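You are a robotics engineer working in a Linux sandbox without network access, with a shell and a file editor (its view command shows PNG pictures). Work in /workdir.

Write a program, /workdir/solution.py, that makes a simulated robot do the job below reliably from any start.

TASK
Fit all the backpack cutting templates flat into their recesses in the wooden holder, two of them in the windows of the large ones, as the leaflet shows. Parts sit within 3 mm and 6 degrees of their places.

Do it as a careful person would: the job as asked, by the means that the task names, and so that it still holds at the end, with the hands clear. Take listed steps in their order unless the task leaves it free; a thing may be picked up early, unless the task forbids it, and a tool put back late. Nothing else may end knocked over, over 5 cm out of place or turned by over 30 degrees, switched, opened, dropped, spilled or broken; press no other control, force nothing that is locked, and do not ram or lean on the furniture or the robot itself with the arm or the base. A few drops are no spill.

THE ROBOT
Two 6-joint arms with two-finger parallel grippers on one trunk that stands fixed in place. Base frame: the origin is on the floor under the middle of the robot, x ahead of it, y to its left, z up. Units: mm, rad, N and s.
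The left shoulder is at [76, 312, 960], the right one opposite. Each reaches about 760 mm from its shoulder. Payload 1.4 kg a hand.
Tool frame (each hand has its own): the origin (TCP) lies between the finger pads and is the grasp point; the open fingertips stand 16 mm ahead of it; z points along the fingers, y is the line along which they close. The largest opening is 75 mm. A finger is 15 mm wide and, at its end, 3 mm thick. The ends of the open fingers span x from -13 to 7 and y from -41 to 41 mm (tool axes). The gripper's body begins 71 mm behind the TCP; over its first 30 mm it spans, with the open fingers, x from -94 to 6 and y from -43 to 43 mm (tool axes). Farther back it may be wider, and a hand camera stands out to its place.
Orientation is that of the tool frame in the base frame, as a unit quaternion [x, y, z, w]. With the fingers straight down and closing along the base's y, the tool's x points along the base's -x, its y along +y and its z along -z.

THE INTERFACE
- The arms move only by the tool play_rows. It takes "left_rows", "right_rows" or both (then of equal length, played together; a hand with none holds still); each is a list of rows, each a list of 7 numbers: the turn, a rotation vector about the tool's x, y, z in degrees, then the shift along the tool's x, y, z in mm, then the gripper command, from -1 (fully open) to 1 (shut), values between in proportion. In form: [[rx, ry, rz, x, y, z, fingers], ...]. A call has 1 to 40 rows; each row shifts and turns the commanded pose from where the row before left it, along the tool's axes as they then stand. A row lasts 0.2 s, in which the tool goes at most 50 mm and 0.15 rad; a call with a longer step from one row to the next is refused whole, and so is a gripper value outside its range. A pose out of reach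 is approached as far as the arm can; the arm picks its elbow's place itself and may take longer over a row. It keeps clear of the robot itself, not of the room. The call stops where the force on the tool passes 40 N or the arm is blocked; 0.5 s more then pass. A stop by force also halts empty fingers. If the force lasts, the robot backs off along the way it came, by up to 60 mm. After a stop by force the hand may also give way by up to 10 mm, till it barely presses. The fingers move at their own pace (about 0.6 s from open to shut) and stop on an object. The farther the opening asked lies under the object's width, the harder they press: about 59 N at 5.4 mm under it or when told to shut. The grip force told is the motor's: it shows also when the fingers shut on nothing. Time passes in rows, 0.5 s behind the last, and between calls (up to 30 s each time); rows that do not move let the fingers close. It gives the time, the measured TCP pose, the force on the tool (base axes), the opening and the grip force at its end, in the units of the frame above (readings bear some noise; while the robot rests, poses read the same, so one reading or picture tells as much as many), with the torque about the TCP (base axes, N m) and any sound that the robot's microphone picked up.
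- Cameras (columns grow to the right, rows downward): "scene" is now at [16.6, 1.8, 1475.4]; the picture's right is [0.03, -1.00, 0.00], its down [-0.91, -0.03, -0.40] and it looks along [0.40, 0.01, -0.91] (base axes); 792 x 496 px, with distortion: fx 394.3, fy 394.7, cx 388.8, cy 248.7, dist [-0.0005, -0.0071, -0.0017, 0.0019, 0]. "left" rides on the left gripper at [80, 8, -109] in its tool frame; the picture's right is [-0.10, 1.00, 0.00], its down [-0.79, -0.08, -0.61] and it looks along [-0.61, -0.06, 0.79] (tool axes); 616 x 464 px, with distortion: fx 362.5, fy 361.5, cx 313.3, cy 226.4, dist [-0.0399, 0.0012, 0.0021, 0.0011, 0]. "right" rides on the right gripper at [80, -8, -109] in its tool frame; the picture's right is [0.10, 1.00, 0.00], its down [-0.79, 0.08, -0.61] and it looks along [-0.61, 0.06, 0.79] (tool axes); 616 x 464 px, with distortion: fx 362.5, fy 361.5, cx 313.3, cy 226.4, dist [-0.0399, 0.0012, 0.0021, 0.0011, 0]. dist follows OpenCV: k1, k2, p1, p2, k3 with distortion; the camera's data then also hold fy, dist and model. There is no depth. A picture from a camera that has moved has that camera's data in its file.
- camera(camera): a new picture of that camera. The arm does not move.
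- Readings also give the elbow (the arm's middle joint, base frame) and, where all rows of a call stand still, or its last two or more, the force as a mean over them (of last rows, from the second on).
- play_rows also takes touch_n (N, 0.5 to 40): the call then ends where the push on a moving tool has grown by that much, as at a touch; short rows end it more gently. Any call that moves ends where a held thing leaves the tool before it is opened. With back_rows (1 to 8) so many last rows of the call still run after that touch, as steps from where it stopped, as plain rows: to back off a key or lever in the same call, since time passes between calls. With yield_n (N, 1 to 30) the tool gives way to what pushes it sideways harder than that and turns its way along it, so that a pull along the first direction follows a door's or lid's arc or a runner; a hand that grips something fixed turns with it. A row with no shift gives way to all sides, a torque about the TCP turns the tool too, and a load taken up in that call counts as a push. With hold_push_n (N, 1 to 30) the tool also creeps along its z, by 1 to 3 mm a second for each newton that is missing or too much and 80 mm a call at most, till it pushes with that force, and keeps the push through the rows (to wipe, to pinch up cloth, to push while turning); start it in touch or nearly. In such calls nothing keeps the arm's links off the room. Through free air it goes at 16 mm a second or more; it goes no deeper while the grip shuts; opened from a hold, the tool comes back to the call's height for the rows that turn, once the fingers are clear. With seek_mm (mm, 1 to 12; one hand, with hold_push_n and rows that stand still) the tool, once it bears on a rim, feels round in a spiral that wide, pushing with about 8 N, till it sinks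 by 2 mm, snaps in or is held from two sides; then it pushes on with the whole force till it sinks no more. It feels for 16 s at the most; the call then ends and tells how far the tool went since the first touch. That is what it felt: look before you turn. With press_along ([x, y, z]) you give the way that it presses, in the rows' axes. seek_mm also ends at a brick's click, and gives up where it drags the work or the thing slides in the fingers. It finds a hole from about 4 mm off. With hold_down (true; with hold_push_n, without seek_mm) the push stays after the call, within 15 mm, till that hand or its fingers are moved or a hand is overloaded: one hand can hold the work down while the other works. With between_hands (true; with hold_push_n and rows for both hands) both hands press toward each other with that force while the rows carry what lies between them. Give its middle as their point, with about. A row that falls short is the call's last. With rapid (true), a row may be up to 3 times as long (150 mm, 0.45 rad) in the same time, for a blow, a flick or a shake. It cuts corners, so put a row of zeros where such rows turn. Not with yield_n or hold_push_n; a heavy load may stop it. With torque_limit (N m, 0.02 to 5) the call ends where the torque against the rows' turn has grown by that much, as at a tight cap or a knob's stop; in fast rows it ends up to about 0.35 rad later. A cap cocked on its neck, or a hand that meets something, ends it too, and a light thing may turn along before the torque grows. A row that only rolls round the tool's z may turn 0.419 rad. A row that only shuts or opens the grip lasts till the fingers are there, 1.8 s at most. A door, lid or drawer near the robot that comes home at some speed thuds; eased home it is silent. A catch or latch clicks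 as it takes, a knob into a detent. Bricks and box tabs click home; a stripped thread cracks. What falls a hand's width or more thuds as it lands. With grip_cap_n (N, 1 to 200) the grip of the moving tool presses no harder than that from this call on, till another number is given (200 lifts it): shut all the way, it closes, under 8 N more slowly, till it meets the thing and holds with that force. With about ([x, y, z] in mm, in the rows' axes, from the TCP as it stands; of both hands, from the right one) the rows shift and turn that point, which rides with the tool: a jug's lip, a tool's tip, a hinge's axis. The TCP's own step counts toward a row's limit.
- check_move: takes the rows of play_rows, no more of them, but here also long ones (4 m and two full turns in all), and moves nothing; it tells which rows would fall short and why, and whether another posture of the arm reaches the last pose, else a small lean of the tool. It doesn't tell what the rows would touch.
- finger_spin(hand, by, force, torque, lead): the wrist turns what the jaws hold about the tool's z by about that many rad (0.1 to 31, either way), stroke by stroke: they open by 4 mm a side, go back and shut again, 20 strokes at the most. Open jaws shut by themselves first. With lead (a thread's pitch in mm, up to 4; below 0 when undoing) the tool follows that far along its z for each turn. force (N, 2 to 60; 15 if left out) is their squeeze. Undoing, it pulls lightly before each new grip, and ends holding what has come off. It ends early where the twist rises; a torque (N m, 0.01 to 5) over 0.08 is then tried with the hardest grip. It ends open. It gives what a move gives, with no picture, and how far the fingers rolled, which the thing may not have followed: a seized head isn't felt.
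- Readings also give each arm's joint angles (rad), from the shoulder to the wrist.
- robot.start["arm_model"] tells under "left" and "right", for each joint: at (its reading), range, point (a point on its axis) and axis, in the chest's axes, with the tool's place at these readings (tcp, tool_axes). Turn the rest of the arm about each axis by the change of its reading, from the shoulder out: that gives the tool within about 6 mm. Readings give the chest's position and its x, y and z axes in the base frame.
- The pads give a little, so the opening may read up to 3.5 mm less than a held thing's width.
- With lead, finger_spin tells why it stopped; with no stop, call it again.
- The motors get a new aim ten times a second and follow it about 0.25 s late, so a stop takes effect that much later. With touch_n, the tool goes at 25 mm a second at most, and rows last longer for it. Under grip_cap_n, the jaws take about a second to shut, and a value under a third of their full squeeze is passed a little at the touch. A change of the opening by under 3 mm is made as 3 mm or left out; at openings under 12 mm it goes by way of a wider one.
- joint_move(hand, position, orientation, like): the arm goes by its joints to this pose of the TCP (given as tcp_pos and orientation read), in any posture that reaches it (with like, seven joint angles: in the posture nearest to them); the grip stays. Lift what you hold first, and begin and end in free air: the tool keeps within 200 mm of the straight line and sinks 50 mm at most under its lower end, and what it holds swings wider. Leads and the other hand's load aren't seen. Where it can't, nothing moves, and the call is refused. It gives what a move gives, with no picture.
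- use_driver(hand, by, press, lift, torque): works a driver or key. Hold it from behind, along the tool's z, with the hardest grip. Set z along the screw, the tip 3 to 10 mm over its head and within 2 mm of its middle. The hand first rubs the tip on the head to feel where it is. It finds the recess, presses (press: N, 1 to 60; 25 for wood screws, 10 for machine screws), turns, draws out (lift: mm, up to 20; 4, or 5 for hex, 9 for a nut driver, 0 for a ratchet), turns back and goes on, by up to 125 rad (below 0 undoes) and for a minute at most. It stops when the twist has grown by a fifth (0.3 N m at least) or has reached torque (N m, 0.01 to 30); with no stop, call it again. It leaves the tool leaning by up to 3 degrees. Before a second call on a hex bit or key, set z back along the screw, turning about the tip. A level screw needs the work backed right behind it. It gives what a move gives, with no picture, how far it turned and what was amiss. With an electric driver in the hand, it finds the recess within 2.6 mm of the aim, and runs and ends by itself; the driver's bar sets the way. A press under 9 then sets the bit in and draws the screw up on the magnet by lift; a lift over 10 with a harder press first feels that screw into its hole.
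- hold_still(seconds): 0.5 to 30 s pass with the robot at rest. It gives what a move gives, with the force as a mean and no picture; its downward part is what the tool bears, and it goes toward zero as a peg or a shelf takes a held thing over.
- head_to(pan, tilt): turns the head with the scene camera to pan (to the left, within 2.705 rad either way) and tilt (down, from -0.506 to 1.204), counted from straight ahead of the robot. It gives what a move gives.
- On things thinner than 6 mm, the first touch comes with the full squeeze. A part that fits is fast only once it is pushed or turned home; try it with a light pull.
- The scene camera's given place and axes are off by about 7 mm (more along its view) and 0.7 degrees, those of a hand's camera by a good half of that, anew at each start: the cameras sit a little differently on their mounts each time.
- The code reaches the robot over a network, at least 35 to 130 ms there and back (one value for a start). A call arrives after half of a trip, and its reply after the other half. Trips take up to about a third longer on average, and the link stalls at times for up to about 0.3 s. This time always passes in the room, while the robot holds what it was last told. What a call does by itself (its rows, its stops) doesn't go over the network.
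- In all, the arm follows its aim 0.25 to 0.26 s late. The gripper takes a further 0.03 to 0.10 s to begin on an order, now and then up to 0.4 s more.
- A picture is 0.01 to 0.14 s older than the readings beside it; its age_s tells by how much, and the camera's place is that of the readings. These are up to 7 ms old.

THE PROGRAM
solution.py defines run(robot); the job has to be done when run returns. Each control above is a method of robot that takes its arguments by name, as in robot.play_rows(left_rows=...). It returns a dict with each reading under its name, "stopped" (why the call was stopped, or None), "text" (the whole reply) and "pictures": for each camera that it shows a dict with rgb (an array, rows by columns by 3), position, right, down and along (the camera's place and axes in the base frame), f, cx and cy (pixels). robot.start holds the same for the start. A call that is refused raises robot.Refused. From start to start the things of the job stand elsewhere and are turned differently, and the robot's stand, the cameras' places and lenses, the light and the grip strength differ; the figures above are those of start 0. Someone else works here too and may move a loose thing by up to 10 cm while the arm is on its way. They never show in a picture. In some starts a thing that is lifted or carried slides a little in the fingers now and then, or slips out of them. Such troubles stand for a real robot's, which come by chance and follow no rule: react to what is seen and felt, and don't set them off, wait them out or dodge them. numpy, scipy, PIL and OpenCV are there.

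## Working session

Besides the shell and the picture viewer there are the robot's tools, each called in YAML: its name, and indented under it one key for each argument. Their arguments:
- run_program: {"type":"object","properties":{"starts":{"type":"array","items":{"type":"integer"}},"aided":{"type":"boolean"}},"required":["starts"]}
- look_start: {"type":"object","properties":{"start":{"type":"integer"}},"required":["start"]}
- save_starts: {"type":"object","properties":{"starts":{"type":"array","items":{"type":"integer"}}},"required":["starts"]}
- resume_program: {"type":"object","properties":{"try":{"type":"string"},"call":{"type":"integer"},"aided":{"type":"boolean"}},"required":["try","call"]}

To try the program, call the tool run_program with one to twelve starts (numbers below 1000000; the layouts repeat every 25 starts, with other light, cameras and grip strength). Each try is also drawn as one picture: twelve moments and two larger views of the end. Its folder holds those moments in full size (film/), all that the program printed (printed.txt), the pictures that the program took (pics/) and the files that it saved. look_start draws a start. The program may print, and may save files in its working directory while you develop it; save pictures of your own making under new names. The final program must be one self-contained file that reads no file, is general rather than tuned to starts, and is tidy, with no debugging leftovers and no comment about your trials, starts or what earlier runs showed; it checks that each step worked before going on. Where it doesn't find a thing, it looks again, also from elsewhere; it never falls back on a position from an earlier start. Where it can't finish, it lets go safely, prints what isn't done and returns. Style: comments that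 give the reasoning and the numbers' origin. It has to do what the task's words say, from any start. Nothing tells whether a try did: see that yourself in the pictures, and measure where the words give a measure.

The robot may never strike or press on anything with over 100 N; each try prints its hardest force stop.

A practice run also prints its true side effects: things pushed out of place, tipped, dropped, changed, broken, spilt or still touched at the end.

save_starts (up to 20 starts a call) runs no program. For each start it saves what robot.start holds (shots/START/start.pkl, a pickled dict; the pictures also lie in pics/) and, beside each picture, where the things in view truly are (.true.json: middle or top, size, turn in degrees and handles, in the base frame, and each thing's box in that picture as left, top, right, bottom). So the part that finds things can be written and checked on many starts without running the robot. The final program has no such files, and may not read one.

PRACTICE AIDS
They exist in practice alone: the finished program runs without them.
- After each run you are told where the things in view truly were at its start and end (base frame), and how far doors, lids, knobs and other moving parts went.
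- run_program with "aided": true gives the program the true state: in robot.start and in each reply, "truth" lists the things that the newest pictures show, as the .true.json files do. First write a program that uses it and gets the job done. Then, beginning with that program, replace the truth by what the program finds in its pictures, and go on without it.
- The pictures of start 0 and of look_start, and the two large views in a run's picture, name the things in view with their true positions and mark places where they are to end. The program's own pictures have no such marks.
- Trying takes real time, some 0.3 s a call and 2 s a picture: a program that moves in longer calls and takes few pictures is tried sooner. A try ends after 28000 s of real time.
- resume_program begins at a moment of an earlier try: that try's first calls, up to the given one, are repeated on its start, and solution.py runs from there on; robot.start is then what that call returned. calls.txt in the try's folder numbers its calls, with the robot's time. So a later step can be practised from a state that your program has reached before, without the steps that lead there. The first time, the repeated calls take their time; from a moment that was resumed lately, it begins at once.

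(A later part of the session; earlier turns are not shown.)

```bash
cd /workdir && cat src/p3_vision.py src/p4_room.py
```

```text
# --------------------------------------------------------------------------------------- vision

def sample(image, uv):
    """Interpolated values of an image at any array of pixel positions, zero outside it."""
    flat = uv.reshape(-1, 2).astype("f4")
    rows = np.r_[flat, np.zeros((-len(flat) % 2048, 2), "f4")].reshape(-1, 2048, 2)
    values = cv2.remap(image, rows, None, cv2.INTER_LINEAR)
    return values.reshape((-1,) + image.shape[2:])[:len(flat)].reshape(uv.shape[:-1] + image.shape[2:])


def blur(image, sigma):
    return cv2.GaussianBlur(image.astype("f4"), (0, 0), sigma)


def disc(diameter):
    return cv2.getStructuringElement(cv2.MORPH_ELLIPSE, (int(diameter) | 1,) * 2)


class View:
    """A picture, with a mask of the pixels that nothing known hides."""

    def __init__(self, picture, thinnest=5):
        self.picture, self.rgb = picture, picture["rgb"]
        # On a log scale an edge is as strong in shadow as in light; the 30 keeps grain out of black.
        self.log = np.log(blur(self.rgb, 0.6) + 30)
        # The board's grid and the stitching are thin light lines; steps are sought with them wiped out.
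        self.solid = cv2.morphologyEx(self.log, cv2.MORPH_OPEN, disc(thinnest))
        dx, dy = (cv2.Sobel(self.solid, -1, *order) for order in ((1, 0), (0, 1)))
        xx, xy, yy = (blur(m.sum(2), 1.0) for m in (dx * dx, dx * dy, dy * dy))
        self.grain = np.stack([xx - yy, 2 * xy], -1) / (xx + yy + 1e-6)[..., None]
        self.contrast = np.sqrt((xx + yy) / 3) / 4
        self.free = np.ones(self.rgb.shape[:2], "f4")
        self.pose = shift(picture["position"])
        axes = np.stack([picture["right"], picture["down"], picture["along"]], 1)
        self.pose[:3, :3] = Rotation.from_matrix(axes).as_matrix()

    def project(self, points):
        """Pixels of points in the camera's frame. Points behind it land far outside the picture."""
        p = self.picture
        depth = np.maximum(points[..., 2], 1)
        x, y = np.clip(points[..., 0] / depth, -2, 2), np.clip(points[..., 1] / depth, -2, 2)
        x = np.where(depth > 1, x, 2)
        k1, k2, p1, p2, k3 = p.get("dist", (0,) * 5)
        r2 = np.minimum(x * x + y * y, 2.5)
        radial = 1 + r2 * (k1 + r2 * (k2 + r2 * k3))
        return np.stack([p["f"] * (x * radial + 2 * p1 * x * y + p2 * (r2 + 2 * x * x)) + p["cx"],
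                         p.get("fy", p["f"]) * (y * radial + p1 * (r2 + 2 * y * y) + 2 * p2 * x * y) + p["cy"]], -1)

    def pixels(self, world_points):
        return self.project(carry(inv(self.pose), world_points))

    def ray(self, uv):
        """The direction in the world that a pixel looks along."""
        p = self.picture
        ray = np.r_[(uv - [p["cx"], p["cy"]]) / p["f"], 1]
        ray[:2] += (uv - self.project(100 * ray)) / p["f"]
        return self.pose[:3, :3] @ ray

    def hide(self, points, margin=2):
        """Mask the hull of points given in the camera's frame."""
        points = points[points[:, 2] > 10]
        if len(points) > 2:
            hull = cv2.convexHull(self.project(points).round().astype("i4"))
            cv2.fillConvexPoly(self.free, hull, 0)
            cv2.polylines(self.free, [hull], True, 0, 2 * margin)

    def measure(self, T, edges, reach, step):
        """For poses T of a model in the camera's frame, seek each edge point within `reach` pixels.

        Gives the offsets found, how clear each edge is (0 to 1), the points' weights, and the
        derivative of the offsets by a small move of the model in its own frame.
        """
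        points, directions, kinds, weights = edges(inv(T)[:, :3, 3], step)
        seen = carry(T, points)
        uv = self.project(seen)
        directions = directions @ transposed(T[:, :3, :3])
        along = unit(self.project(seen + 0.1 * directions) - uv)
        weights = weights * np.sqrt(1.001 - (directions * unit(seen)).sum(-1) ** 2)   # foreshortening
        across = np.stack([-along[..., 1], along[..., 0]], -1)
        hidden = np.minimum(sample(self.free, uv + 2 * across), sample(self.free, uv - 2 * across)) < 0.99
        live = (weights > 0) & ~hidden
        offset, clear = np.zeros(live.shape), np.zeros(live.shape)
        if live.any():
            offset[live], clear[live] = self.seek_edges(uv[live], across[live], (kinds + 0 * live)[live], reach)
        depth = np.maximum(seen[..., 2:], 10)
        gradient = np.concatenate([across, -(across * seen[..., :2]).sum(-1, keepdims=True) / depth], -1)
        gradient = gradient * self.picture["f"] / depth @ T[:, :3, :3]
        slope = np.concatenate([gradient, np.cross(points, gradient)], -1)
        return offset, clear, weights * live, slope, weights.sum(1)

    def seek_edges(self, uv, across, kinds, reach):
        steps = np.arange(-reach - 3, reach + 4, dtype="f4")
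        line = uv.astype("f4")[:, None] + across.astype("f4")[:, None] * steps[:, None]
        solid = kinds <= ANY_STEP
        colour = np.empty(line.shape[:2] + (3,), "f4")
        for which, image in ((solid, self.solid), (~solid, self.log)):
            if which.any():
                colour[which] = sample(image, line[which])
        grey = (colour[..., 0] + colour[..., 1] + colour[..., 2]) / 3
        response = grey[:, 3:-1] - grey[:, 1:-3]
        pick = kinds == ANY_STEP
        change = colour[pick, 3:-1] - colour[pick, 1:-3]
        response[pick] = np.sqrt(np.einsum("ijk,ijk->ij", change, change) / 3)
        for kind, sign in ((LIGHT_LINE, 1), (DARK_LINE, -1)):
            g = sign * grey[kinds == kind]
            rise, fall = g[:, 2:-2] - g[:, :-4], g[:, 2:-2] - g[:, 4:]
            response[kinds == kind] = np.minimum((rise + fall) / 2, 3 * np.maximum(np.minimum(rise, fall), 0) + 0.03)
        steps, middle = steps[3:-3], response[:, 1:-1]
        peak = (middle >= response[:, :-2]) & (middle > response[:, 2:]) & (sample(self.free, line[:, 3:-3]) > 0.99)
        # Beyond about 6 % of contrast, nearness counts for more than strength.
        merit = np.maximum(middle, 0) * peak
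        merit = merit / (merit + 0.06) * np.exp(-0.5 * (steps / reach) ** 2)
        best, rows = merit.argmax(1), np.arange(len(uv))
        a, b, c = (response[rows, best + k] for k in range(3))
        offset = steps[best] + np.clip(0.5 * (a - c) / np.minimum(a - 2 * b + c, -1e-6), -0.5, 0.5)
        # A step counts only if it runs the model's way: `grain` holds its doubled angle.
        doubled = np.stack([across[:, 0] ** 2 - across[:, 1] ** 2, 2 * across[:, 0] * across[:, 1]], -1)
        parallel = (sample(self.grain, uv + offset[:, None] * across) * doubled).sum(1)
        parallel = np.where(solid, np.clip((parallel - 0.7 + 0.1 * reach) / 0.25, 0, 1), 1)
        return offset, np.clip((b - 0.015) / 0.05, 0, 1) * parallel * (merit.max(1) > 0)

    def score(self, T, edges, step, tolerance=0.7):
        """The share of a model's visible edges that lie where they belong, and the share that is visible."""
        offset, clear, weights, _, whole = self.measure(T, edges, 3, step)
        hits = weights * clear * np.exp(-0.5 * (offset / tolerance) ** 2)
        return hits.sum(1) / (0.9 * weights.sum(1) + 0.1 * whole + 1), weights.mean(1)

    def fit(self, T, edges, reaches, step, prior, anchor=None):
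        """Draw poses T onto the picture's edges; `prior` is the inverse covariance about `anchor`."""
        anchor = T if anchor is None else anchor
        for reach in reaches:
            offset, clear, weights, slope, _ = self.measure(T, edges, reach, step)
            pull = (to_six(inv(anchor) @ T) @ prior)[..., None]
            move, noise = np.zeros((len(T), 6, 1)), 0.25 * reach
            for _ in range(3):
                miss = (offset - (slope @ move)[..., 0]) / noise
                weighted = transposed(slope * (weights * clear / (1 + miss ** 2) ** 2 / noise ** 2 / 2)[..., None])
                move = np.linalg.solve(weighted @ slope + prior, weighted @ offset[..., None] - pull)
            T = T @ to_pose(move[..., 0])
        return T

    def sift(self, guesses, anchors, edges, prior, reaches, step, judge):
        """Fit many guesses coarsely: the poses, and what `judge` makes of their scores."""
        poses, merits = [], []
        for i in range(0, len(guesses), 200):
            poses.append(self.fit(guesses[i:i + 200], edges, reaches, step, prior, anchors[i:i + 200]))
            merits.append(judge(poses[-1], *self.score(poses[-1], edges, step, 1.2)))
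        return np.concatenate(poses), np.concatenate(merits)

    def best_fit(self, guesses, edges, prior, anchor=None, step=1.5, judge=lambda T, share, visible: share):
        """Fit many guesses coarsely and the best few finely: the best pose and its score."""
        anchors = guesses if anchor is None else np.broadcast_to(anchor, guesses.shape)
        for keep, reaches, spacing in ((40, (8, 8, 6, 4), 3 * step), (6, (5, 4, 3), 2 * step)):
            if len(guesses) > keep:
                guesses, merits = self.sift(guesses, anchors, edges, prior, reaches, spacing, judge)
                order = np.argsort(-merits)[:keep]
                guesses, anchors = guesses[order], anchors[order]
        T = self.fit(guesses, edges, (4, 3, 2, 2), step, prior, anchors)
        scores = judge(T, *self.score(T, edges, step))
        best = scores.argmax()
        return T[best], scores[best]

    def refit(self, edges, expected, possible, count, step=1.5):
        """Fit a model whose pose in the world is roughly known; `possible` are samples of what it may be."""
        camera = inv(self.pose)
        prior = np.linalg.inv(np.cov(to_six(inv(expected) @ possible).T))
        T, score = self.best_fit(camera @ np.r_[expected[None], possible[:count]], edges, prior, camera @ expected, step)
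        return self.pose @ T, score


def firm(deviations):
    return np.diag(np.asarray(deviations, float) ** -2)


def scatter(count, mm, degrees):
    """Random small moves."""
    return to_pose(RNG.normal(size=(count, 6)) * spread(np.array(mm), np.array(degrees)))


def find_mount(view, nominal, opening):
    """The camera's true place on the hand, from the outline of the open fingers."""
    # The mounts scatter by 2 mm sideways, 4 mm along the view and 0.2 degrees.
    steps = np.arange(-6, 7, 2.0)
    guesses = inv(nominal @ shift(grid(steps, steps, np.arange(-12, 13, 4.0))))
    T, score = view.best_fit(guesses, finger_edges(opening), firm(spread(4, 0.2)), inv(nominal))
    return inv(T), score


def holder_likeness(view, holder, T):
    """For poses T in the camera's frame, the correlation of the picture with the holder's pattern."""
    grey, out = blur(view.log.mean(2), 1.0), []
    for i in range(0, len(T), 1000):
        uv = view.project(carry(T[i:i + 1000], holder.face))
        weight = (sample(view.free, uv) > 0.99) + 1e-6
        share = weight.mean(1)
        weight /= weight.sum(1, keepdims=True)
        a, b = (v - (weight * v).sum(1, keepdims=True) for v in (sample(grey, uv), holder.shade))
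        out.append((weight * a * b).sum(1) * np.minimum(1, share / 0.3)
                   / np.sqrt(((weight * a * a).sum(1) + 0.01) * ((weight * b * b).sum(1) + 0.01)))
    return np.concatenate(out)


def search_holder(view, holder, guesses, jitter):
    """Breed the likeliest of many rough poses; `jitter` holds typical errors of theirs."""
    for scale in (0.5, 0.35, 0.25, 0.15, 0.1, 0):
        guesses = guesses[np.argsort(-holder_likeness(view, holder, guesses))[:50]]
        if scale:
            guesses = np.r_[guesses, np.repeat(guesses, 20, 0) @ to_pose(scale * RNG.permutation(jitter)[:1000])]
    return guesses[:24]



# ------------------------------------------------------------------------------------ the room

def hull_cloud(corners, spacing):
    """Points on the surface of a convex body, about `spacing` apart."""
    corners = np.array(corners, float)
    points = []
    for a, b, c in corners[ConvexHull(corners).simplices]:
        n = int(max(norm(b - a), norm(c - a), norm(c - b)) / spacing) + 1
        points += [a + (b - a) * i / n + (c - a) * j / n for i in range(n + 1) for j in range(n + 1 - i)]
    points = np.r_[corners, points]
    first = np.unique((points / spacing).round(), axis=0, return_index=True)[1]
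    return points[np.union1d(first, np.arange(len(corners)))]


TIP_CLOUD, ROOT_CLOUD = hull_cloud(FINGER_HULLS[0], 5), hull_cloud(FINGER_HULLS[1], 14)
# The gripper's body, the camera, and the wrist's motors.
BODY_CLOUD = np.concatenate([hull_cloud(grid(*box), 30) for box in (
    ((-94, 7), (-43, 43), (-101, -62)), ((72, 106), (-22, 22), (-136, -100)), ((-85, 0), (-42, 42), (-270, -101)))])


def hand_clouds(opening):
    """Points on the ends of the fingers, and on the rest of the hand."""
    roots = both_fingers(ROOT_CLOUD[ROOT_CLOUD[:, 2] < -12], opening)
    return np.concatenate(both_fingers(TIP_CLOUD, opening)), np.concatenate(roots + [BODY_CLOUD])


class Room:
    """Height maps of the work place.

    `ground` is table, board and holder, `footing` the part of it that surely bears a thing, and
    `near` and `far` are all that stands in the way, widened by 2 and by 10 mm.
    """

    CELL, ORIGIN, SHAPE = 2.0, np.array([0.0, -1000.0]), (600, 1000)

    def __init__(self, holder, board, leaflet, templates):
        self.cells = self.ORIGIN + self.CELL * grid(*map(np.arange, self.SHAPE)).reshape(self.SHAPE + (2,))
        self.board, self.leaflet, self.table = board, leaflet, board[2, 3] - BOARD_HEIGHT
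        self.levels = holder.pose[2, 3], board[2, 3], self.table
        self.ground = np.full(self.SHAPE, self.table, "f4")
        self.ground[(np.abs(self.local(board)) < BOARD_SIZE / 2).all(-1)] = board[2, 3]
        xy = self.local(holder.pose)
        on_holder = (np.abs(xy) < HOLDER_SIZE / 2).all(-1)
        self.ground[on_holder] = holder.pose[2, 3]
        footing, things = self.ground.copy(), self.ground.copy()
        for t in holder.templates:
            if not t.seated:
                footing[on_holder] -= PLATE * (t.recess.outside(xy[on_holder]) < 0)
        # The leaflet is known only from the scene camera, so it gets a margin of 15 to 20 mm.
        x, y = np.moveaxis(self.local(leaflet) + [0, 20], -1, 0)
        behind = (np.abs(x) < LEAFLET_SIZE[0] / 2 + 15) & (y > 0)
        things[behind] = np.maximum(things[behind], self.table + np.minimum(y[behind] / np.tan(LEAFLET_LEAN), 300))
        for t in templates:
            if t.pose is not None:
                body = carry(t.pose, np.r_[t.points, at_height(t.face, PLATE), [(0, 0, KNOB_TOP)]])
                np.maximum.at(things, self.index(body), body[:, 2])
        self.footing = cv2.erode(footing, disc(3))
        self.near, self.far = cv2.dilate(things, disc(3)), cv2.dilate(things, disc(11))
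        xy = grid(np.arange(-450, 451, 10.0), np.arange(-140, 141, 10.0))
        around = carry(board, at_height(xy, 0))
        self.plain = around[self.far[self.index(around)] < board[2, 3] + 1]

    def local(self, pose):
        return (self.cells - pose[:2, 3]) @ pose[:2, :2]

    def index(self, points):
        cell = np.clip(((points[..., :2] - self.ORIGIN) / self.CELL).round().astype(int), 0, np.array(self.SHAPE) - 1)
        return cell[..., 0], cell[..., 1]

    def height(self, points):
        return self.ground[self.index(points)]

    def may_lie(self, point):
        """Whether a point is on the table within a hand's length of the board, and not on the leaflet."""
        x, y, _ = carry(inv(self.board), point[None])[0]
        aside, behind, _ = carry(inv(self.leaflet), point[None])[0]
        return abs(x) < 620 and -200 < y < 260 and (behind < 0 or abs(aside) > LEAFLET_SIZE[0] / 2 + 10)

    def above(self, poses, cloud, heights):
        points = carry(poses, cloud)
        return (points[..., 2] - heights[self.index(points)]).min(-1)

    def clearance(self, tools, opening):
        """Free height under the ends of the fingers, and under the rest of the hand."""
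        tips, rest = hand_clouds(opening)
        return self.above(tools, tips, self.near), self.above(tools, rest, self.far)

    def resting_places(self, t, attitude):
        """Poses in this attitude that board or holder bear safely, with 10 mm free all round."""
        x, y, turn = grid(np.arange(-380, 381, 12.0), np.arange(-95, 96, 12.0), np.arange(0, 360, 15) * DEG).T
        body = np.r_[t.plate_points[::3], at_height(t.face[::3], 0), t.knob_points[::3]]
        body = carry(attitude, body)
        poses = self.board @ shift(x, y, 0) @ rot(2, turn)
        cells = self.index(carry(poses, body))
        level = self.far[cells].max(1)
        borne = self.footing[cells] > level[:, None] - 1
        good = borne.all(1)
        if lean(attitude) == 0:
            # A flat plate may bridge and overhang, if it is borne on every side of its middle.
            sides = (body - t.middle) @ rot(2, np.arange(8) * np.pi / 4)[:, :3, 0].T > 0.3 * t.size
            good |= (borne.astype("f4") @ sides > 1).all(1)
        good &= level > self.table + 1
        return shift(0, 0, level[good] - self.board[2, 3] - body[:, 2].min()) @ poses[good] @ attitude
```

```bash
cd /workdir && cat src/p5_arm.py src/p6_find.py
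```

```text
# -------------------------------------------------------------------------------------- the arms

WIDE_OPEN = 75.0


class Trouble(Exception):
    """A step did not work as planned."""


class Missing(Trouble):
    """A template has been sought everywhere in vain."""


class Arm:
    """One arm with its camera: where it truly is, and how to bring it where it should be.

    The readings differ from the truth by an offset in each joint and by a shift of the whole arm.
    Both are learnt from pictures of the holder.
    """

    ERRORS = np.r_[np.array([1, 1, 1, 4, 3, 4]) * DEG, spread(15, 1)]
    # How far friction leaves each joint short of its command, as measured in free air.
    DEAD_BAND = np.array([0.2, 0.8, 0.3, 0.15, 0.3, 0.25]) * DEG

    def __init__(self, robot, name, side):
        self.robot, self.name, self.side = robot, name, side
        self.read(robot.start)
        self.command, self.in_step, self.aperture = self.reading, False, WIDE_OPEN
        self.mount = inv(self.reading) @ View(robot.start["pictures"][name]).pose
        self.forget()
        self.held = self.in_hand = self.width = None
        self.parking = backward(side, shift(230, 500 * side, 985) @ DOWN)   # out of the scene camera's way

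    def read(self, reply):
        self.joints = np.delete(reply[self.name + "_joint angles"], 2)
        self.reading = forward(self.side, self.joints)
        # The joints are told in steps of 0.1 degrees, the position more finely.
        self.finer = reply[self.name + "_tcp_pos"] - self.reading[:3, 3]
        self.reading[:3, 3] += self.finer
        self.opening = reply[self.name + "_width"]
        self.force = np.array(reply[self.name + "_ft_force"])

    # ---- calibration

    def forget(self):
        self.errors, self.doubt, self.sightings = np.zeros(12), np.diag(self.ERRORS ** 2), []

    def base(self, errors):
        return shift(shoulder(self.side)) @ to_pose(errors[..., 6:]) @ shift(-shoulder(self.side))

    def tool_at(self, joints, errors=None):
        errors = self.errors if errors is None else errors
        return self.base(errors) @ forward(self.side, joints + errors[..., :6])

    def joints_for(self, tools):
        """Joint readings at which the tool truly is at these poses, and their margin to the limits."""
        true = backward(self.side, inv(self.base(self.errors)) @ tools)
        return true - self.errors[:6], np.minimum(slack(true), slack(true - self.errors[:6]))

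    @property
    def tool(self):
        return shift(self.finer) @ self.tool_at(self.joints)

    def learn(self, camera):
        """Add a camera pose measured on the holder, and solve for the arm's errors anew."""
        self.sightings.append((self.joints, shift(-self.finer) @ camera))
        joints, cameras = map(np.array, zip(*self.sightings))
        tools = cameras @ inv(self.mount)
        noise = spread(1.0, 0.2)   # play in the joints, which no reading shows
        for _ in range(4):
            trials = self.errors + np.r_[np.zeros((1, 12)), np.diag(self.ERRORS) * 1e-3]
            misses = (to_six(inv(tools) @ self.tool_at(joints, trials[:, None])) / noise).reshape(13, -1)
            slope = (misses[1:] - misses[0]) / (self.ERRORS[:, None] * 1e-3)
            weight = np.repeat(1 / (1 + (misses[0].reshape(-1, 6) ** 2).sum(1) / 50), 6)
            self.doubt = np.linalg.inv(slope * weight @ slope.T + firm(self.ERRORS))
            self.errors = self.errors - self.doubt @ (slope * weight @ misses[0] + firm(self.ERRORS) @ self.errors)

    def possible_cameras(self, count):
        errors = RNG.multivariate_normal(self.errors, self.doubt, count)
        return self.tool_at(self.joints, errors) @ scatter(count, 1.5, 0.3) @ self.mount

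    def look(self):
        view = View(self.robot.camera(camera=self.name)["pictures"][self.name])
        view.pose = self.tool @ self.mount
        return view

    def hide_hand(self, view):
        half = self.opening / 2 + 27
        carriage = grid((8, -94), (-half, half), (-62, -110))
        for body in [carriage] + [hull for half_finger in FINGER_HULLS for hull in both_fingers(half_finger, self.opening)]:
            view.hide(carry(inv(self.mount), body))
        return view

    # ---- motion

    def play(self, path, **options):
        """Command a row for each set of joint angles."""
        grip = float(np.clip(1 - 2 * self.aperture / WIDE_OPEN, -1, 1))
        poses = forward(self.side, np.array(path))
        for chunk in np.split(poses, range(40, len(poses), 40)):
            steps = to_six(inv(np.r_[self.command[None], chunk[:-1]]) @ chunk)
            rows = np.c_[steps[:, 3:] / DEG, steps[:, :3], np.full(len(chunk), grip)]
            reply = self.robot.play_rows(**{self.name + "_rows": rows.tolist()}, **options)
            self.read(reply)
            self.command = chunk[-1]
            stop = reply["stopped"] or ("out of reach" if "out of reach" in reply["text"] else None)
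            if stop:
                # The robot has changed its commanded pose, to somewhere near the measured one.
                self.command, self.in_step = self.reading, False
                raise Trouble(f"the {self.name} arm was stopped: {stop}")

    @property
    def aim(self):
        return backward(self.side, self.command)

    def between(self, start, end, speed):
        """Joint angles from after `start` to `end`, so that a row stays under `speed` mm and 0.12 rad."""
        line = forward(self.side, np.linspace(start, end, 21))
        steps = to_six(inv(line[:-1]) @ line[1:])
        rows = 20 * max(norm(steps[:, :3]).max() / speed, norm(steps[:, 3:]).max() / min(0.12, speed / 150))
        return list(np.linspace(start, end, int(rows) + 2)[1:])

    def jump(self, joints):
        """Go by the robot's own joint move, which also fixes the commanded pose anew."""
        T = forward(self.side, joints)
        self.read(self.robot.joint_move(hand=self.name, position=T[:3, 3].tolist(), like=np.insert(joints, 2, 0).tolist(),
                                        orientation=Rotation.from_matrix(T[:3, :3]).as_quat().tolist()))
        self.command, self.in_step = T, True

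    def shortfall(self, room, route):
        """By how much a route lacks room. Near its ends it may be as tight as they are; elsewhere it needs 25 mm."""
        tools = self.tool_at(np.array(route[:1] + [q for a, b in zip(route, route[1:]) for q in self.between(a, b, 8)]))
        free = np.minimum(*room.clearance(tools, max(self.opening, self.aperture)))
        if self.held:
            free = np.minimum(free, room.above(tools @ self.in_hand, self.held.points, room.far) + 8)
        wanted = [min(free[i], 20) - 3 + 0.25 * norm(tools[:, :3, 3] - tools[i, :3, 3]) for i in (0, -1)]
        return (np.minimum(np.minimum(*wanted), 25) - free).max()

    def travel(self, room, goal):
        """Go to joint angles by the lowest clear way: straight, or raised and drawn back at the ends."""
        if not self.in_step:
            self.jump(self.joints)
        start = self.aim
        raises = np.array([[0, 0, 0, 0, 0, 0], [0, -0.05, 0, 0.02, 0, 0], [0, -0.11, 0, 0.05, 0, 0],
                           [0, -0.2, 0.05, 0.05, 0, 0], [0, -0.35, 0.25, 0.05, 0, 0], [0, -0.65, 0.7, -0.1, 0, 0]])
        tried = []
        for i, j in sorted(grid(*[np.arange(len(raises))] * 2), key=lambda ij: (max(ij), sum(ij))):
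            up, over = np.clip([start + raises[i], goal + raises[j]], JOINT_LOW + 0.03, JOINT_HIGH - 0.03)
            route = [start] + [up] * min(i, 1) + [over] * min(j, 1) + [goal]
            tried.append((self.shortfall(room, route), route))
            if tried[-1][0] <= 0:
                break
        route = min(tried, key=lambda way: way[0])[1]
        path = [q for a, b in zip(route, route[1:]) for q in self.between(a, b, 30)]
        # Slow down at the end and lead by the dead band, so that the arm arrives and stays there.
        lead = self.DEAD_BAND * np.clip((goal - route[-2]) / (2 * DEG), -1, 1)
        last = path[-2] if len(path) > 1 else start
        self.play(path[:-1] + [(last + 2 * goal) / 3, goal + lead, goal + lead, goal])

    def glide(self, target, speed=8):
        """A short straight move in which each joint is led by its dead band from the start."""
        now, goal = self.joints_for(np.array([self.tool, target]))[0]
        lead = np.sign(goal - now) * self.DEAD_BAND * (np.abs(goal - now) > 0.05 * DEG)
        path = [now + lead * 0.7] + [q + lead for q in self.between(now, goal, speed)] + [goal + lead, goal]
        self.play(self.between(self.aim, path[0], 30)[:-1] + path)

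    def settle(self, target, mm):
        """Glide to a pose, and up to twice more while the readings miss it by over `mm`."""
        for _ in range(3):
            self.glide(target)
            miss = to_six(inv(self.tool) @ target)
            if norm(miss[:3]) < mm and norm(miss[3:]) < mm * 0.5 * DEG:
                return

    def lower(self, target, beyond):
        """From 12 mm above it, go down through a pose as exactly as the arm can, and `beyond` mm farther.

        Five joints first come to their places, always from the same side, so that friction leaves each
        short by a known amount. Then the shoulder alone lowers the tool, so that its lag, the largest,
        changes only the time of passing. As the shoulder's way is an arc, the rest is straight after 4 mm.
        """
        lifter, downward = np.eye(6)[1], np.array([1, 1, 1, -1, 1, 1])
        ends = np.array([target, shift(0, 0, 4 - beyond) @ target])
        through, deep = self.joints_for(ends)[0] + downward * self.DEAD_BAND
        per_mm = lifter / norm((target[:3, 3] - shoulder(self.side))[:2])
        above = through - 12 * per_mm - 2 * self.DEAD_BAND * lifter
        run_up = downward * (2 * self.DEAD_BAND + 0.4 * DEG) * (1 - lifter)
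        raised = self.aim + lifter * min(0, (above - self.aim)[1])
        sunk = 4 * per_mm
        self.play(self.between(self.aim, raised, 15) + self.between(raised, above - run_up, 15)
                  + [above - share * run_up for share in (1, 0.6, 0.25, 0)]
                  + self.between(above, through + sunk, 8) + [through + sunk, (through + deep) / 2 + sunk, deep + sunk])

    def grip(self, aperture, **options):
        self.aperture = aperture
        self.play([self.aim], **options)



# ------------------------------------------------------------------------- finding the templates

# Two axes across the grey of log RGB. Shade moves a colour only a little in their plane.
CHROMA = np.array([[1, -1, 0] / np.sqrt(2), [1, 1, -2] / np.sqrt(6)], "f4")
LYING_FLAT = firm(spread([15, 15, 2.5], [0.5, 0.5, 20]))
LYING_ANYHOW = firm(spread(10, 15))
SURE, LIKELY, FAINT = 0.62, 0.3, 0.2   # merits: beyond doubt, enough if two pictures agree, worth a look
FLAT_BONUS = 0.08   # a free fit has three more ways to please the picture than a flat one


def soften(image, sigma):
    """A wide blur, at a quarter of the size."""
    return blur(cv2.resize(image.astype("f4"), None, fx=0.25, fy=0.25, interpolation=cv2.INTER_AREA), sigma / 4)


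class Finder:
    """Looks for templates anywhere in a hand camera's picture: by colour first, then by their edges."""

    def __init__(self, view, room, aim):
        self.view, self.room, self.aim, self.eye = view, room, aim, view.pose[:3, 3]
        self.scale = view.picture["f"] / norm(self.eye - aim)   # pixels per mm
        smooth = blur(view.solid, 1.2)
        self.grey, chroma = smooth.mean(2), smooth @ CHROMA.T
        # Board and table are grey, so their tint is that of the light and the camera.
        uv = view.pixels(room.plain)
        uv = uv[sample(view.free, uv) > 0.99]
        self.chroma = chroma - (np.median(sample(chroma, uv), 0) if len(uv) > 20 else 0)

    def tint(self, t):
        """For each pixel, how well it suits the template's plate (0 to 1)."""
        if t.colour in (WHITE, BLACK):
            shade = self.grey - np.log(110) if t.colour == WHITE else np.log(190) - self.grey
            return (np.clip(3 - norm(self.chroma) / 0.1, 0, 1) * np.clip(shade / 0.3, 0, 1)).astype("f4")
        hue, strength = t.colour
        along, across = np.moveaxis(self.chroma @ rot(2, hue * DEG)[:2, :2] / strength, -1, 0)
        return (np.clip(2 * (along - 2 * np.abs(across)), 0, 1) * np.clip(4.5 - 2 * along, 0, 1)).astype("f4")

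    def on_ground(self, uv):
        ray = self.view.ray(uv)
        for level in self.room.levels:
            spot = self.eye + ray * (level + PLATE - self.eye[2]) / min(ray[2], -0.1)
            if self.room.height(spot) > level - 1:
                break
        return spot

    def spots(self, t, tint):
        """Places on the ground where the template may be, the likeliest first."""
        view, size = self.view, t.size * self.scale
        if t.colour in (WHITE, BLACK):
            # Board and table are as white and as black, but only a thing has edges that run all ways.
            edge = np.clip(view.contrast / 0.05 - 0.4, 0, 1) * cv2.erode(view.free, disc(7))
            clue = soften(edge, 8 * self.scale) - norm(soften(view.grain * edge[..., None], 8 * self.scale))
            clue *= soften(tint * view.free, 8 * self.scale) * soften(norm(self.chroma) < 0.2, 8 * self.scale) ** 2
        else:
            clue = soften(tint * view.free, size / 2.5) - soften(tint * view.free, size)
        peaks = np.argwhere((clue == cv2.dilate(clue, disc(size / 4))) & (clue > max(0.03, 0.25 * clue.max())))
        return [self.on_ground(peak[::-1] * 4 + 1.5) for peak in peaks[np.argsort(-clue[tuple(peaks.T)])]]

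    def laid(self, t, attitudes, spot):
        """Poses, in the camera's frame, that rest on the ground about in line with `spot`."""
        aside = at_height(RNG.normal(size=(len(attitudes), 2)), 0)
        rays = spot + aside * t.size / 4 - self.eye
        ground = self.room.height(spot + aside[::-1] * t.size / 2)
        offset = attitudes[:, :3, :3] @ t.middle
        height = ground + offset[:, 2] - carry(attitudes, t.points[t.hull.vertices])[..., 2].min(1)
        where = self.eye + rays * ((height - self.eye[2]) / rays[:, 2])[:, None]
        return inv(self.view.pose) @ shift(where - offset) @ attitudes

    def coloured(self, t, T, tint):
        uv = self.view.project(carry(T, t.inner))
        seen = sample(self.view.free, uv)
        return (sample(tint, uv) * seen).sum(1) / (0.8 * seen.sum(1) + 0.2 * len(t.inner))

    def varied(self, t, poses, count, flat):
        """Offspring of good poses: slid, tilted or turned round, since a fit can catch on half the edges."""
        mm, degrees = ([t.size / 6] * 2 + [0], [0, 0, 6]) if flat else ([t.size / 6] * 2 + [3], [18, 18, 10])
        turns = [rot(2, np.pi), rot(2, np.pi / 2)] + ([] if flat else [rot(0, np.pi), rot(1, np.pi)])
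        turns = np.array(turns + [np.eye(4)] * 5)
        moves = turns[RNG.integers(len(turns), size=count)] @ scatter(count, mm, degrees)
        return poses[np.arange(count) % len(poses)] @ shift(t.middle) @ moves @ shift(-t.middle)

    def judge(self, t, tint):
        def merit(T, share, visible):
            # A quarter of any edges are met by chance; the more are met beyond that, the surer the pose.
            poses = self.view.pose @ T
            gap = self.room.above(poses, t.points[t.hull.vertices], self.room.ground)
            likely = np.where(lean(poses) > 155 * DEG, 0.5, 1) / (1 + (gap / 12) ** 4)
            on_holder = self.room.height(poses[:, :3, 3]) > self.room.levels[0] - 1
            if on_holder.any():
                likely[on_holder] *= np.clip(self.view.score(T[on_holder], t.marks, 3, 1.0)[0] / 0.2 - 0.75, 0, 1)
            return (share - 0.25) / 0.75 * visible / 0.55 * np.minimum(0.4 + self.coloured(t, T, tint), 1) * likely
        return merit

    def breed(self, t, guesses, flat, tint):
        view, prior, judge = self.view, LYING_FLAT if flat else LYING_ANYHOW, self.judge(t, tint)
        poses, merits = np.zeros((0, 4, 4)), np.zeros(0)
        for _ in range(3 if flat else 4):
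            fitted, gained = view.sift(guesses, guesses, t.edges, prior, (8, 8, 5, 3), 4.0, judge)
            poses, merits = np.r_[poses, fitted], np.r_[merits, gained]
            order = np.argsort(-merits)[:60]
            marks = carry(poses[order], [(0, 0, 0), (0, 0, KNOB_TOP)])
            twin = np.tril(norm(marks[:, None] - marks).max(-1) < 3, -1).any(1)
            order = order[~twin][:12]
            poses, merits = poses[order], merits[order]
            guesses = self.varied(t, poses[:8], 64 if flat else 200, flat)
        T, merit = view.best_fit(poses, t.edges, prior, judge=judge)
        return view.pose @ T, merit + FLAT_BONUS * flat

    def search(self, t, radius, lowest=0):
        """The best pose within `radius` of the aim, and its merit. `lowest` 1 leaves the holder out."""
        tint, neutral = self.tint(t), t.colour in (WHITE, BLACK)
        spots = [s for s in self.spots(t, tint) if self.room.may_lie(s) and norm(s - self.aim) < radius
                 and self.room.height(s) < self.room.levels[lowest] + 1]
        found = [(None, 0.0)]
        for flat in (True, False):
            for spot in spots[:4 if neutral else 3]:
                attitudes = rot(2, RNG.uniform(0, 2 * np.pi, 1500)) if flat else t.attitudes(3000)
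                guesses = self.laid(t, attitudes, spot)
                if not neutral:
                    colour = self.coloured(t, guesses, tint)
                    if colour.max() < 0.4:
                        continue
                    guesses = guesses[np.argsort(-colour)]
                found.append(self.breed(t, guesses[:200 if flat else 600], flat, tint))
                if flat and found[-1][1] > SURE:
                    return found[-1]
        return max(found, key=lambda f: f[1])

    def check(self, t, pose):
        """Fit a pose known from another picture, to within the error of the arms: pose and merit."""
        flat = lean(pose) < 3 * DEG
        deviations = spread([4, 4, 2.5], [0.5, 0.5, 3]) if flat else spread(3.5, 4)
        T = inv(self.view.pose) @ pose
        guesses = T @ to_pose(RNG.normal(size=(120, 6)) * deviations)
        T, merit = self.view.best_fit(guesses, t.edges, firm(deviations), T, judge=self.judge(t, self.tint(t)))
        return self.view.pose @ T, merit + FLAT_BONUS * flat
```

```bash
cd /workdir && cat src/p7_plan.py dev/debug.py mk.sh; cat dev/s.py dev/rl.py dev/c1.py; ls runs | tail -30
```

```text
# -------------------------------------------------------------------------------------- planning
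# Costs share one scale: 1 is a joint 0.1 rad from its limit, or a hand that leans by 25 degrees.

APPROACH, LIFT = 40.0, 32.0   # straight runs to a grasp and up from it; the lift clears other knobs
SPARE = 16.0                  # how much wider than their load the fingers open
REGRASP_COST = 2.5
TOPPLED = 70 * DEG            # a plate that leans more than this rests on its knob


def hand_clears(t, grasps, width):
    """Whether the hand, opened a little, stays 2 mm off the template's plate and knob."""
    points = carry(grasps, np.concatenate(hand_clouds(width + 5)))
    hit = np.abs(points[..., 2] - PLATE / 2) < PLATE / 2 + 2.2
    hit[hit] = t.covers(points[hit][:, :2], 2)
    hit |= (norm(points[..., :2]) < KNOB_RADIUS + 2) & (np.abs(points[..., 2] - KNOB_TOP / 2) < KNOB_TOP / 2 + 2)
    return ~hit.any(1)


def grasps_of(t):
    """Ways to hold a template: tool poses in its frame, the widths between the pads, and costs."""
    # The pads meet a thing 7 mm from their ends, or 4 mm where it lies too low for that.
    turn, pitch, shallow = grid(np.arange(0, 360, 7.5) * DEG, np.arange(-120, 121, 7.5) * DEG, (0, 1)).T
    hands = rot(1, -pitch) @ DOWN @ shift(-1, 0, -9 - 3.5 * shallow)
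    found, left = [], np.ones(len(turn), bool)
    for height in (15.8, 17.0, 18.2, 19.4, 20.6):   # on the knob, as low as the plate lets the fingers go
        poses = shift(0, 0, height) @ rot(2, turn) @ hands
        good = left.copy()
        good[left] = hand_clears(t, poses[left], 2 * KNOB_RADIUS)
        found.append((poses[good], 2 * KNOB_RADIUS, 0.25 * (height - 15.8) + 1.5 * shallow[good]))
        left &= ~good
    # A toppled template may also be taken by two parallel edges of its plate.
    for out in t.outline.out:
        ends = (t.rim @ out).min(), (t.rim @ out).max()
        if (t.outline.out @ out).min() < -0.999 and np.ptp(ends) < WIDE_OPEN - 2 * SPARE:
            for aside in (-4, 0, 4):
                pads = rot(2, np.arctan2(*out[::-1]) - np.pi / 2) @ shift(aside, np.mean(ends), PLATE / 2)
                poses = pads @ hands[turn == 0]
                good = hand_clears(t, poses, np.ptp(ends))
                found.append((poses[good], np.ptp(ends), 0.5 + abs(aside) / 8 + shallow[turn == 0][good]))
    return (np.concatenate([f[0] for f in found]), np.concatenate([np.full(len(f[0]), f[1]) for f in found]),
            np.concatenate([f[2] for f in found]))


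def strain(arm, tools):
    """The cost of working at tool poses. Near its limits an arm is coarse and has no room to correct."""
    margin = arm.joints_for(tools)[1]
    near = margin > 0.06
    for way in (shift(0, 0, LIFT) @ tools[near], tools[near] @ shift(0, 0, -APPROACH)):
        margin[near] = np.minimum(margin[near], arm.joints_for(way)[1] + 0.02)
    return np.where(margin > 0.06, 0.1 / np.maximum(margin, 0.06), np.inf)


def low_view(arm, tools, least):
    """The cost of a camera that looks at the fingertips from less than `least` above the level."""
    sight = unit(tools[:, :3, :3] @ (arm.mount[:3, 3] - [0, 0, 9]))
    return (np.maximum(least - np.arcsin(sight[:, 2]), 0) / (10 * DEG)) ** 2


class Planner:
    """Chooses for one template the arm, the grasp, and whether to set it down on the way."""

    def __init__(self, arms, room, t, seat):
        self.arms, self.room, self.t = arms, room, t
        self.seats = seat @ rot(2, 2 * np.pi * np.arange(t.turns) / t.turns)
        t.grasps = t.grasps or grasps_of(t)
        self.grasps, self.widths, self.costs = t.grasps
        self.to_seat = {arm: self.seating(arm, self.grasps, self.widths).min(0) for arm in arms}
        self.flat_places = self.toppled_places = None

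    def work(self, arm, tools, widths):
        """Strain, and a cost for little room. The fingertips may just touch, the rest keeps 5 mm off."""
        cost = strain(arm, tools)
        for width in np.unique(widths):
            these = np.isfinite(cost) & (widths == width)
            tips, rest = np.minimum(*(self.room.clearance(tools[these] @ shift(0, 0, -back), width + SPARE)
                                      for back in (0, APPROACH / 2)))
            cost[these] += np.where((tips > -1) & (rest > 5), np.exp(-tips / 2) + 3 * np.exp(-rest / 6), np.inf)
        return cost

    def taking(self, arm, tools, widths):
        return self.work(arm, tools, widths) + low_view(arm, tools, 22 * DEG)

    def seating(self, arm, grasps, widths):
        """Costs by seat and grasp. Aiming at a recess needs a steeper view than taking a knob."""
        costs = np.array([self.work(arm, seat @ grasps, widths) for seat in self.seats])
        return costs + ((np.pi - lean(grasps)) / (27 * DEG)) ** 2 + low_view(arm, grasps, 33 * DEG)

    def rated(self, poses, finishing, count):
        """Resting places with the cost of going on from each, given each arm's costs after a grasp."""
        poses = RNG.permutation(poses)[:count]
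        onward = np.full(len(poses), np.inf)
        for arm in self.arms:
            costs = finishing[arm] + self.costs
            for i in np.argsort(costs)[:60]:
                if np.isfinite(costs[i]):
                    tools = poses @ self.grasps[i]
                    onward = np.minimum(onward, costs[i] + strain(arm, tools) + low_view(arm, tools, 22 * DEG))
        # The plain board is a better ground than the holder with its recesses.
        onward += self.room.height(poses[:, :3, 3]) > self.room.board[2, 3] + 1
        best = np.argsort(onward)[:count // 2]
        return poses[best], onward[best]

    def releases(self, arm, grasps, widths, before, places, may_tilt):
        """For each grasp the best way found to set the template down: cost, pose let go in, pose at rest.

        If the hand can't lean far enough, it lets go with the plate tilted on an edge, by up to 40
        degrees. That is short of the template's balance, so it settles flat.
        """
        places, onward = places
        result = np.full(len(grasps), np.inf), np.zeros((len(grasps), 4, 4)), np.zeros((len(grasps), 4, 4))
        usable = np.flatnonzero(np.isfinite(before))
        if len(usable) and len(places):
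            i, j = RNG.choice(usable, 60000), RNG.integers(len(places), size=60000)
            away = unit(grasps[:, :2, 2])
            edge = rot(2, np.arctan2(*away.T[::-1])) @ shift((away @ self.t.rim.T).max(1), 0, 0)
            tilt = np.clip(np.pi - lean(grasps)[i] - RNG.uniform(20, 60, len(i)) * DEG, 0, 40 * DEG) * may_tilt
            poses = places[j] @ edge[i] @ rot(1, tilt) @ inv(edge)[i]
            costs = REGRASP_COST + before[i] + onward[j] + (tilt / (25 * DEG)) ** 2
            order = np.argsort(costs + strain(arm, poses @ grasps[i]))[:5000]
            costs[order] += self.work(arm, poses[order] @ grasps[i[order]], widths[i[order]])
            order = order[np.argsort(-costs[order])]
            for out, values in zip(result, (costs[order], poses[order], places[j[order]])):
                out[i[order]] = values
        return result

    def laying_flat(self, arm, grasps, widths, before):
        if self.flat_places is None:
            self.flat_places = self.rated(self.room.resting_places(self.t, np.eye(4)), self.to_seat, 4000)
        return self.releases(arm, grasps, widths, before, self.flat_places, True)

    def moving_toppled(self, arm, grasps, widths, before):
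        """Like laying_flat, but the template stays toppled, where a better grasp can reach it."""
        if self.toppled_places is None:
            attitude = shift(-self.t.pose[:3, 3]) @ self.t.pose
            lying = shift(0, 0, -carry(attitude, self.t.points)[:, 2].min()) @ attitude @ self.grasps
            tips, rest = (carry(lying, cloud)[..., 2].min(1) for cloud in hand_clouds(2 * KNOB_RADIUS + SPARE))
            clear = np.where((tips > 0) & (rest > 8), np.exp(-tips / 2), np.inf)
            finishing = {a: self.laying_flat(a, self.grasps, self.widths, clear)[0] for a in self.arms}
            self.toppled_places = self.rated(self.room.resting_places(self.t, attitude), finishing, 4000)
        return self.releases(arm, grasps, widths, before, self.toppled_places, False)

    def detours(self):
        """The ways to set the template down, each with the least that it can cost."""
        ways = [(self.laying_flat, REGRASP_COST + 1), (self.moving_toppled, 2 * REGRASP_COST + 3)]
        return ways if lean(self.t.pose) > TOPPLED else ways[:1]

    def pick(self):
        """Arm, grasp and width for the template as it lies, or None. Tool poses that have failed count against."""
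        tools = self.t.pose @ self.grasps
        again = sum(3 * (norm(tools[:, :3, :3] - T[:3, :3]).max(1) < 0.3) for T in self.t.failures)
        taking = {arm: self.taking(arm, tools, self.widths) + self.costs + again for arm in self.arms}
        costs = np.array([taking[arm] + self.to_seat[arm] for arm in self.arms])
        for way, least in self.detours():
            if costs.min() > least:
                costs = np.minimum(costs, [way(arm, self.grasps, self.widths, taking[arm])[0] for arm in self.arms])
        if not np.isfinite(costs.min()):
            return None
        which, i = np.unravel_index(costs.argmin(), costs.shape)
        self.debug = costs.min()
        return self.arms[which], self.grasps[i], self.widths[i]

    def put(self, arm):
        """For the grasp in hand: the turn in which to seat it, or else the poses of its setting down."""
        held = arm, inv(arm.in_hand)[None], np.array([arm.width])
        costs = self.seating(*held)[:, 0]
        best = costs.min(), rot(2, 2 * np.pi * costs.argmin() / self.t.turns), None
        for way, least in self.detours():
            if best[0] > least:
                cost, release, rest = (a[0] for a in way(*held, np.zeros(1)))
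                if cost < best[0]:
                    best = cost, None, (release, rest)
        return best[1:] if np.isfinite(best[0]) else (None, (self.t.pose, self.t.pose))


# ---- development only
import builtins as _b, pickle, time, traceback
np.set_printoptions(precision=2, suppress=True, linewidth=200, legacy="1.25")
K6 = np.array([1, 1, 1, DEG, DEG, DEG])
def sixd(T): return to_six(T) / K6
_out = open('out.txt', 'w'); _t0 = time.time(); _state = dict(t=0, pics=0, calls=0); _LOG = []
def log(*a): _b.print(f"[{_state['calls']} {_state['t']:.0f}s p{_state['pics']}]", *a, file=_out, flush=True)
def print(*a): log('PRINT', *a); _b.print(*a)
class Spy:
    def __init__(s, r): s.r = r; s.start = r.start; s.Refused = r.Refused
    def __getattr__(s, n):
        def f(**k):
            r = getattr(s.r, n)(**k); _state['calls'] += 1; _state['t'] = r.get('time_s', _state['t']); _state['pics'] += n == 'camera'
            if n == 'camera': _state['truth'] = r.get('truth')
            extra = r['text'].split('head pan')[-1].split('\n', 1)[1:]
            if r.get('stopped') or (n != 'camera' and 'sound' in r['text']): log('  STOP/SOUND', n, r.get('stopped'), r['text'][:200].split('time_s')[0], extra)
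            return r
        return f
_look = Arm.look
def _spy_look(a):
    v = _look(a); j = _state['job']
    _LOG.append(dict(n=_state['pics'], h=a.name, pic=v.picture, pose=v.pose, mount=a.mount, opening=a.opening, joints=a.joints, errors=a.errors, doubt=a.doubt, finer=a.finer, held=a.held and a.held.name, in_hand=a.in_hand, width=a.width,
                     holder=j.holder.pose, board=j.board, leaflet=j.leaflet, parts=[(t.pose, t.seated) for t in j.templates], truth=_state.get('truth')))
    return v
Arm.look = _spy_look
_init = Job.__init__
def _spy_init(j, r): _state['job'] = j; _init(j, r)
Job.__init__ = _spy_init
_run = run
def run(robot):
    try: _run(Spy(robot))
    except Exception: print(traceback.format_exc()[-1500:])
    finally:
        for e in _LOG: e['pic'] = dict(e['pic'], rgb=cv2.imencode('.png', e['pic']['rgb'])[1])
        pickle.dump(_LOG, open('log.pkl', 'wb')); log('real', time.time() - _t0, 'cpu', time.process_time())
cat src/p[1-8]*.py dev/debug.py > solution.py; python -m py_compile solution.py
import sys,re,glob
for d in sys.argv[1:]:
  for f in sorted(glob.glob(f'/workdir/runs/{d}*/out.txt')):
    o=f.split('/')[-2]+':'
    for l in open(f):
        m=re.match(r'\[(\d+) (\d+)s p(\d+)\]\s+(\w+)(.*)',l)
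        if not m: continue
        c,t,p,k,r=m.groups();w=r.split()
        if k=='pick': n=re.match(r' (.*) (left|right) ([\d.]+) pitch (-?\d+) ([\d.]+) (\d+)',r).groups();o+=f'\n p{p} {t}s {n[0]} {n[1][0].upper()}{n[3]}'+(f' lean{n[5]}' if int(n[5])>4 else '')+(' edge' if n[4]!='12.0' else '')+':'
        elif k=='ready': o+=f' r{w[-1]}'
        elif k=='down': o+=f' D{float(w[-1]):.1f}'
        elif k=='seek': o+=' SEEK'
        elif k=='set': o+=f' set{w[-1]}'
        elif k=='inspect': o+=f' I{float(w[-1]):.1f}'
        elif k=='study': o+=' st'
        elif k=='scan' and int(p)>27: o+=' f'
        elif k=='PRINT': o+=f' <{r.strip()[:50]}>' if r.strip()[:50] not in o[-60:] else ''
        elif k=='STOP': o+=f' STOP@{c}'
        elif k=='real': o+=f' END {t}s p{p} real {float(w[0]):.0f} cpu {float(w[2]):.0f}'
    print(o)
exec(open('/workdir/dev/lib.py').read())
def load(run):
    L=pickle.load(open(f'/workdir/runs/{run}/log.pkl','rb'))
    for e in L:
        e['pic']['rgb']=cv2.imdecode(e['pic']['rgb'],1)
    return {e['n']:e for e in L}
def crop(e,box=(200,120,420,330),sc=2):
    x0,y0,x1,y1=box
    im=cv2.resize(e['pic']['rgb'][y0:y1,x0:x1],None,fx=sc,fy=sc,interpolation=cv2.INTER_CUBIC)[::-1,::-1].copy()
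    cv2.putText(im,str(e['n']),(5,20),0,.7,(255,255,0),2);return im
def rebuild(e):
    j=Job.__new__(Job);j.templates=make_templates();j.holder=Holder(j.templates);j.holder.pose=e['holder'];j.board=e['board'];j.leaflet=e['leaflet']
    for t,(p,s) in zip(j.templates,e['parts']): t.pose,t.seated=p,s
    a=Arm.__new__(Arm);a.name=e['h'];a.side=1 if a.name=='left' else -1
    for k in 'mount opening joints errors doubt finer in_hand width'.split(): setattr(a,k,e[k])
    a.held=next((t for t in j.templates if t.name==e['held']),None);j.arms=[a];j.busy=a
    def look():
        v=View(e['pic']);v.pose=e['pose'];return v
    a.look=look
    return j,a
def truth_of(e,name):
    return next((q for q in e['truth'] or [] if q['name'].startswith(name)),None)
exec(open('/workdir/dev/rl.py').read())
L=load(sys.argv[1]); ns=[int(a) for a in sys.argv[2].split(',')]
box=eval(sys.argv[3]) if len(sys.argv)>3 else (220,110,420,290)
sc=float(sys.argv[4]) if len(sys.argv)>4 else 2.4
mont([crop(L[n],box,sc) for n in ns],3,'/workdir/v/c1.png')
013_start19
013_start20
013_start21
013_start22
013_start23
013_start24
014_start15
014_start19
014_start4
014_start9
015_start15
015_start19
015_start4
015_start9
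016_start15
016_start19
016_start4
016_start9
017_start27
017_start28
017_start29
017_start30
017_start33
017_start34
017_start37
017_start38
017_start39
017_start45
017_start46
017_start47
```

```bash
cd /workdir && python dev/s.py 017_start29 017_start27 017_start47 017_start33; ls runs/017_start29; cat runs/017_start29/printed.txt | tail -30
```

```text
017_start29: st st st st st st st st st
 p35 331s front panel R-7: D0.9 I-0.3
 p40 361s back panel L30: set0
 p43 401s back panel R-7: D1.1 I-0.1
 p48 443s lash patch R90 lean118: set35
 p51 482s lash patch R23: D0.4 I-0.1
 p56 513s front pocket R0: D5.8 D1.1 I-0.3
 p62 544s left gusset R0: set0
 p65 582s left gusset R30: D4.5 D1.0 I-0.2
 p71 617s right gusset L60 lean23: <right gusset: the fingers missed it>
 p72 643s right gusset L60 lean23: <right gusset: it lies otherwise than thought> st st
 p75 654s right gusset L53 lean17: set0
 p78 688s right gusset R0: D4.5 D1.1 I-0.2
 p84 730s left strap L23: D5.0 D1.6 I-0.0
 p90 769s right strap R-15 lean21: <right strap: it does not sit in the fingers as pla> st st
 p94 811s right strap R0: STOP@308 <right strap: the right arm was stopped: stopped in> st st f
 p99 840s right strap R8: D0.8 I-0.0
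 p104 873s handle R30:
 p105 879s handle R38: set0
 p108 916s handle R0: D2.1 I-0.2
 p113 948s side pocket L0 lean38: <side pocket: it is no longer there> st
 p115 977s side pocket R0: D-0.9 I0.1
 p120 1003s bag floor L23: D7.3 D6.2 D5.0 D5.6 D5.6 D1.7 I-0.2 I-0.1 I-0.1 I0.3 I-0.2 I0.0 I-0.4 I0.0 I-0.1 I-0.3 I0.0 I-0.3 <All templates are in place.> END 1166s p141 real 2130 cpu 292
017_start27: st st st st st st
 p32 256s front panel R38: D0.2 I-0.0
 p37 287s back panel L0: D0.5 I-0.1
 p42 325s lash patch R0: STOP@108 <lash patch: the right arm was stopped: stopped in > st st
 p45 355s lash patch R0: set0
 p48 391s lash patch L23: D6.4 D0.1 I-0.4
 p54 436s front pocket R30: D0.1 I-0.2
 p59 471s left gusset R30: set0
 p62 500s left gusset L0: D5.7 D1.1 I-0.2
 p68 545s right gusset L38: set0
 p71 580s right gusset R-15: set0
 p74 616s right gusset R-15: D0.8 I-0.1
 p79 647s left strap L90 lean89: set33
 p82 687s left strap L0: D5.1 D4.5 D3.3 I-0.1
 p89 726s right strap R-7 lean20: <right strap: the fingers missed it>
 p90 750s right strap R0 lean18: <right strap: it lies otherwise than thought> st
 p92 759s right strap R-7: D0.3 I-0.2
 p97 788s handle L-7: D5.2 D6.0 D6.0 D1.2 I-0.1
 p105 834s side pocket L38: <side pocket: it lies otherwise than thought> st
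 p107 856s side pocket L38: <side pocket: it is no longer there> st
 p109 888s side pocket L38: set0
 p112 932s side pocket L0: D6.1 D-0.1 I-0.2
 p118 967s bag floor L0: D5.6 D4.4 D1.6 I-0.1 I0.0 I-0.1 I0.0 I-0.3 I0.0 I-0.3 I0.0 I-0.1 I-0.3 I0.1 I-0.2 <All templates are in place.> END 1078s p136 real 1968 cpu 243
017_start47: st st st st
 p30 283s front panel R0: D0.5 I-0.1
 p35 313s back panel L-7: D0.6 I-0.1
 p40 350s lash patch R30 lean53: D3.6 I-0.2
 p45 387s front pocket R0: D0.1 I-0.3
 p50 413s left gusset R0: D1.3 I-0.1
 p55 444s right gusset L0: set0
 p58 480s right gusset R0: D4.6 D1.9 I-0.2
 p64 521s left strap L68 lean100: set14
 p67 561s left strap L0: D3.9 I0.4
 p72 587s right strap R0: D1.6 I0.6
 p77 622s handle R0: D3.1 I0.2
 p82 651s side pocket R0: D-0.0 I0.1
 p87 676s bag floor L-7: D1.7 I-0.3 I-0.3 I-0.0 I-0.5 I-0.3 I0.1 I-0.3 I0.1 I-0.0 I3.0 I0.4 I0.0 I-0.1 <All templates are in place.> END 779s p104 real 1713 cpu 218
017_start33: st st st
 p29 272s front panel R0: D4.3 D0.2 I-0.1
 p35 311s back panel L-15: D1.1 I-0.5
 p40 351s lash patch R-7: D1.0 I0.9 <lash patch: it does not lie flat in its recess>
 p45 384s lash patch R-7: D1.3 I0.6
 p50 411s front pocket R0: D0.1 I-0.1
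 p55 437s left gusset R23: D0.9 I-0.0
 p60 469s right gusset L0: set0
 p63 501s right gusset R-7: D1.3 I-0.1
 p68 534s left strap L15: D4.7 D5.9 D1.2 I-0.2
 p75 572s right strap R0: D3.2 I-0.1
 p80 606s handle R75 lean105: <handle: the right arm was stopped: out of reach>
 p80 618s handle R-68 lean105: <handle: the right arm was stopped: out of reach>
 p80 626s handle R98 lean105: set40
 p83 666s handle R0: D0.5 I-0.1
 p88 693s side pocket R0: D0.9 I0.0
 p93 718s bag floor L-7: D1.8 I-0.2 I-0.1 I-0.2 I0.2 I-0.1 I0.0 I-0.1 I-0.1 I0.0 I-0.2 I-0.0 I-0.5 <All templates are in place.> END 850s p109 real 1771 cpu 232
calls.txt
film
film.png
log.pkl
out.txt
pics
printed.txt
solution.py
right gusset: the fingers missed it
right gusset: it lies otherwise than thought
right strap: it does not sit in the fingers as planned
right strap: the right arm was stopped: stopped in row 11 (right hand): the held thing left the tool; the commanded pose is now the measured one
side pocket: it is no longer there
All templates are in place.
```

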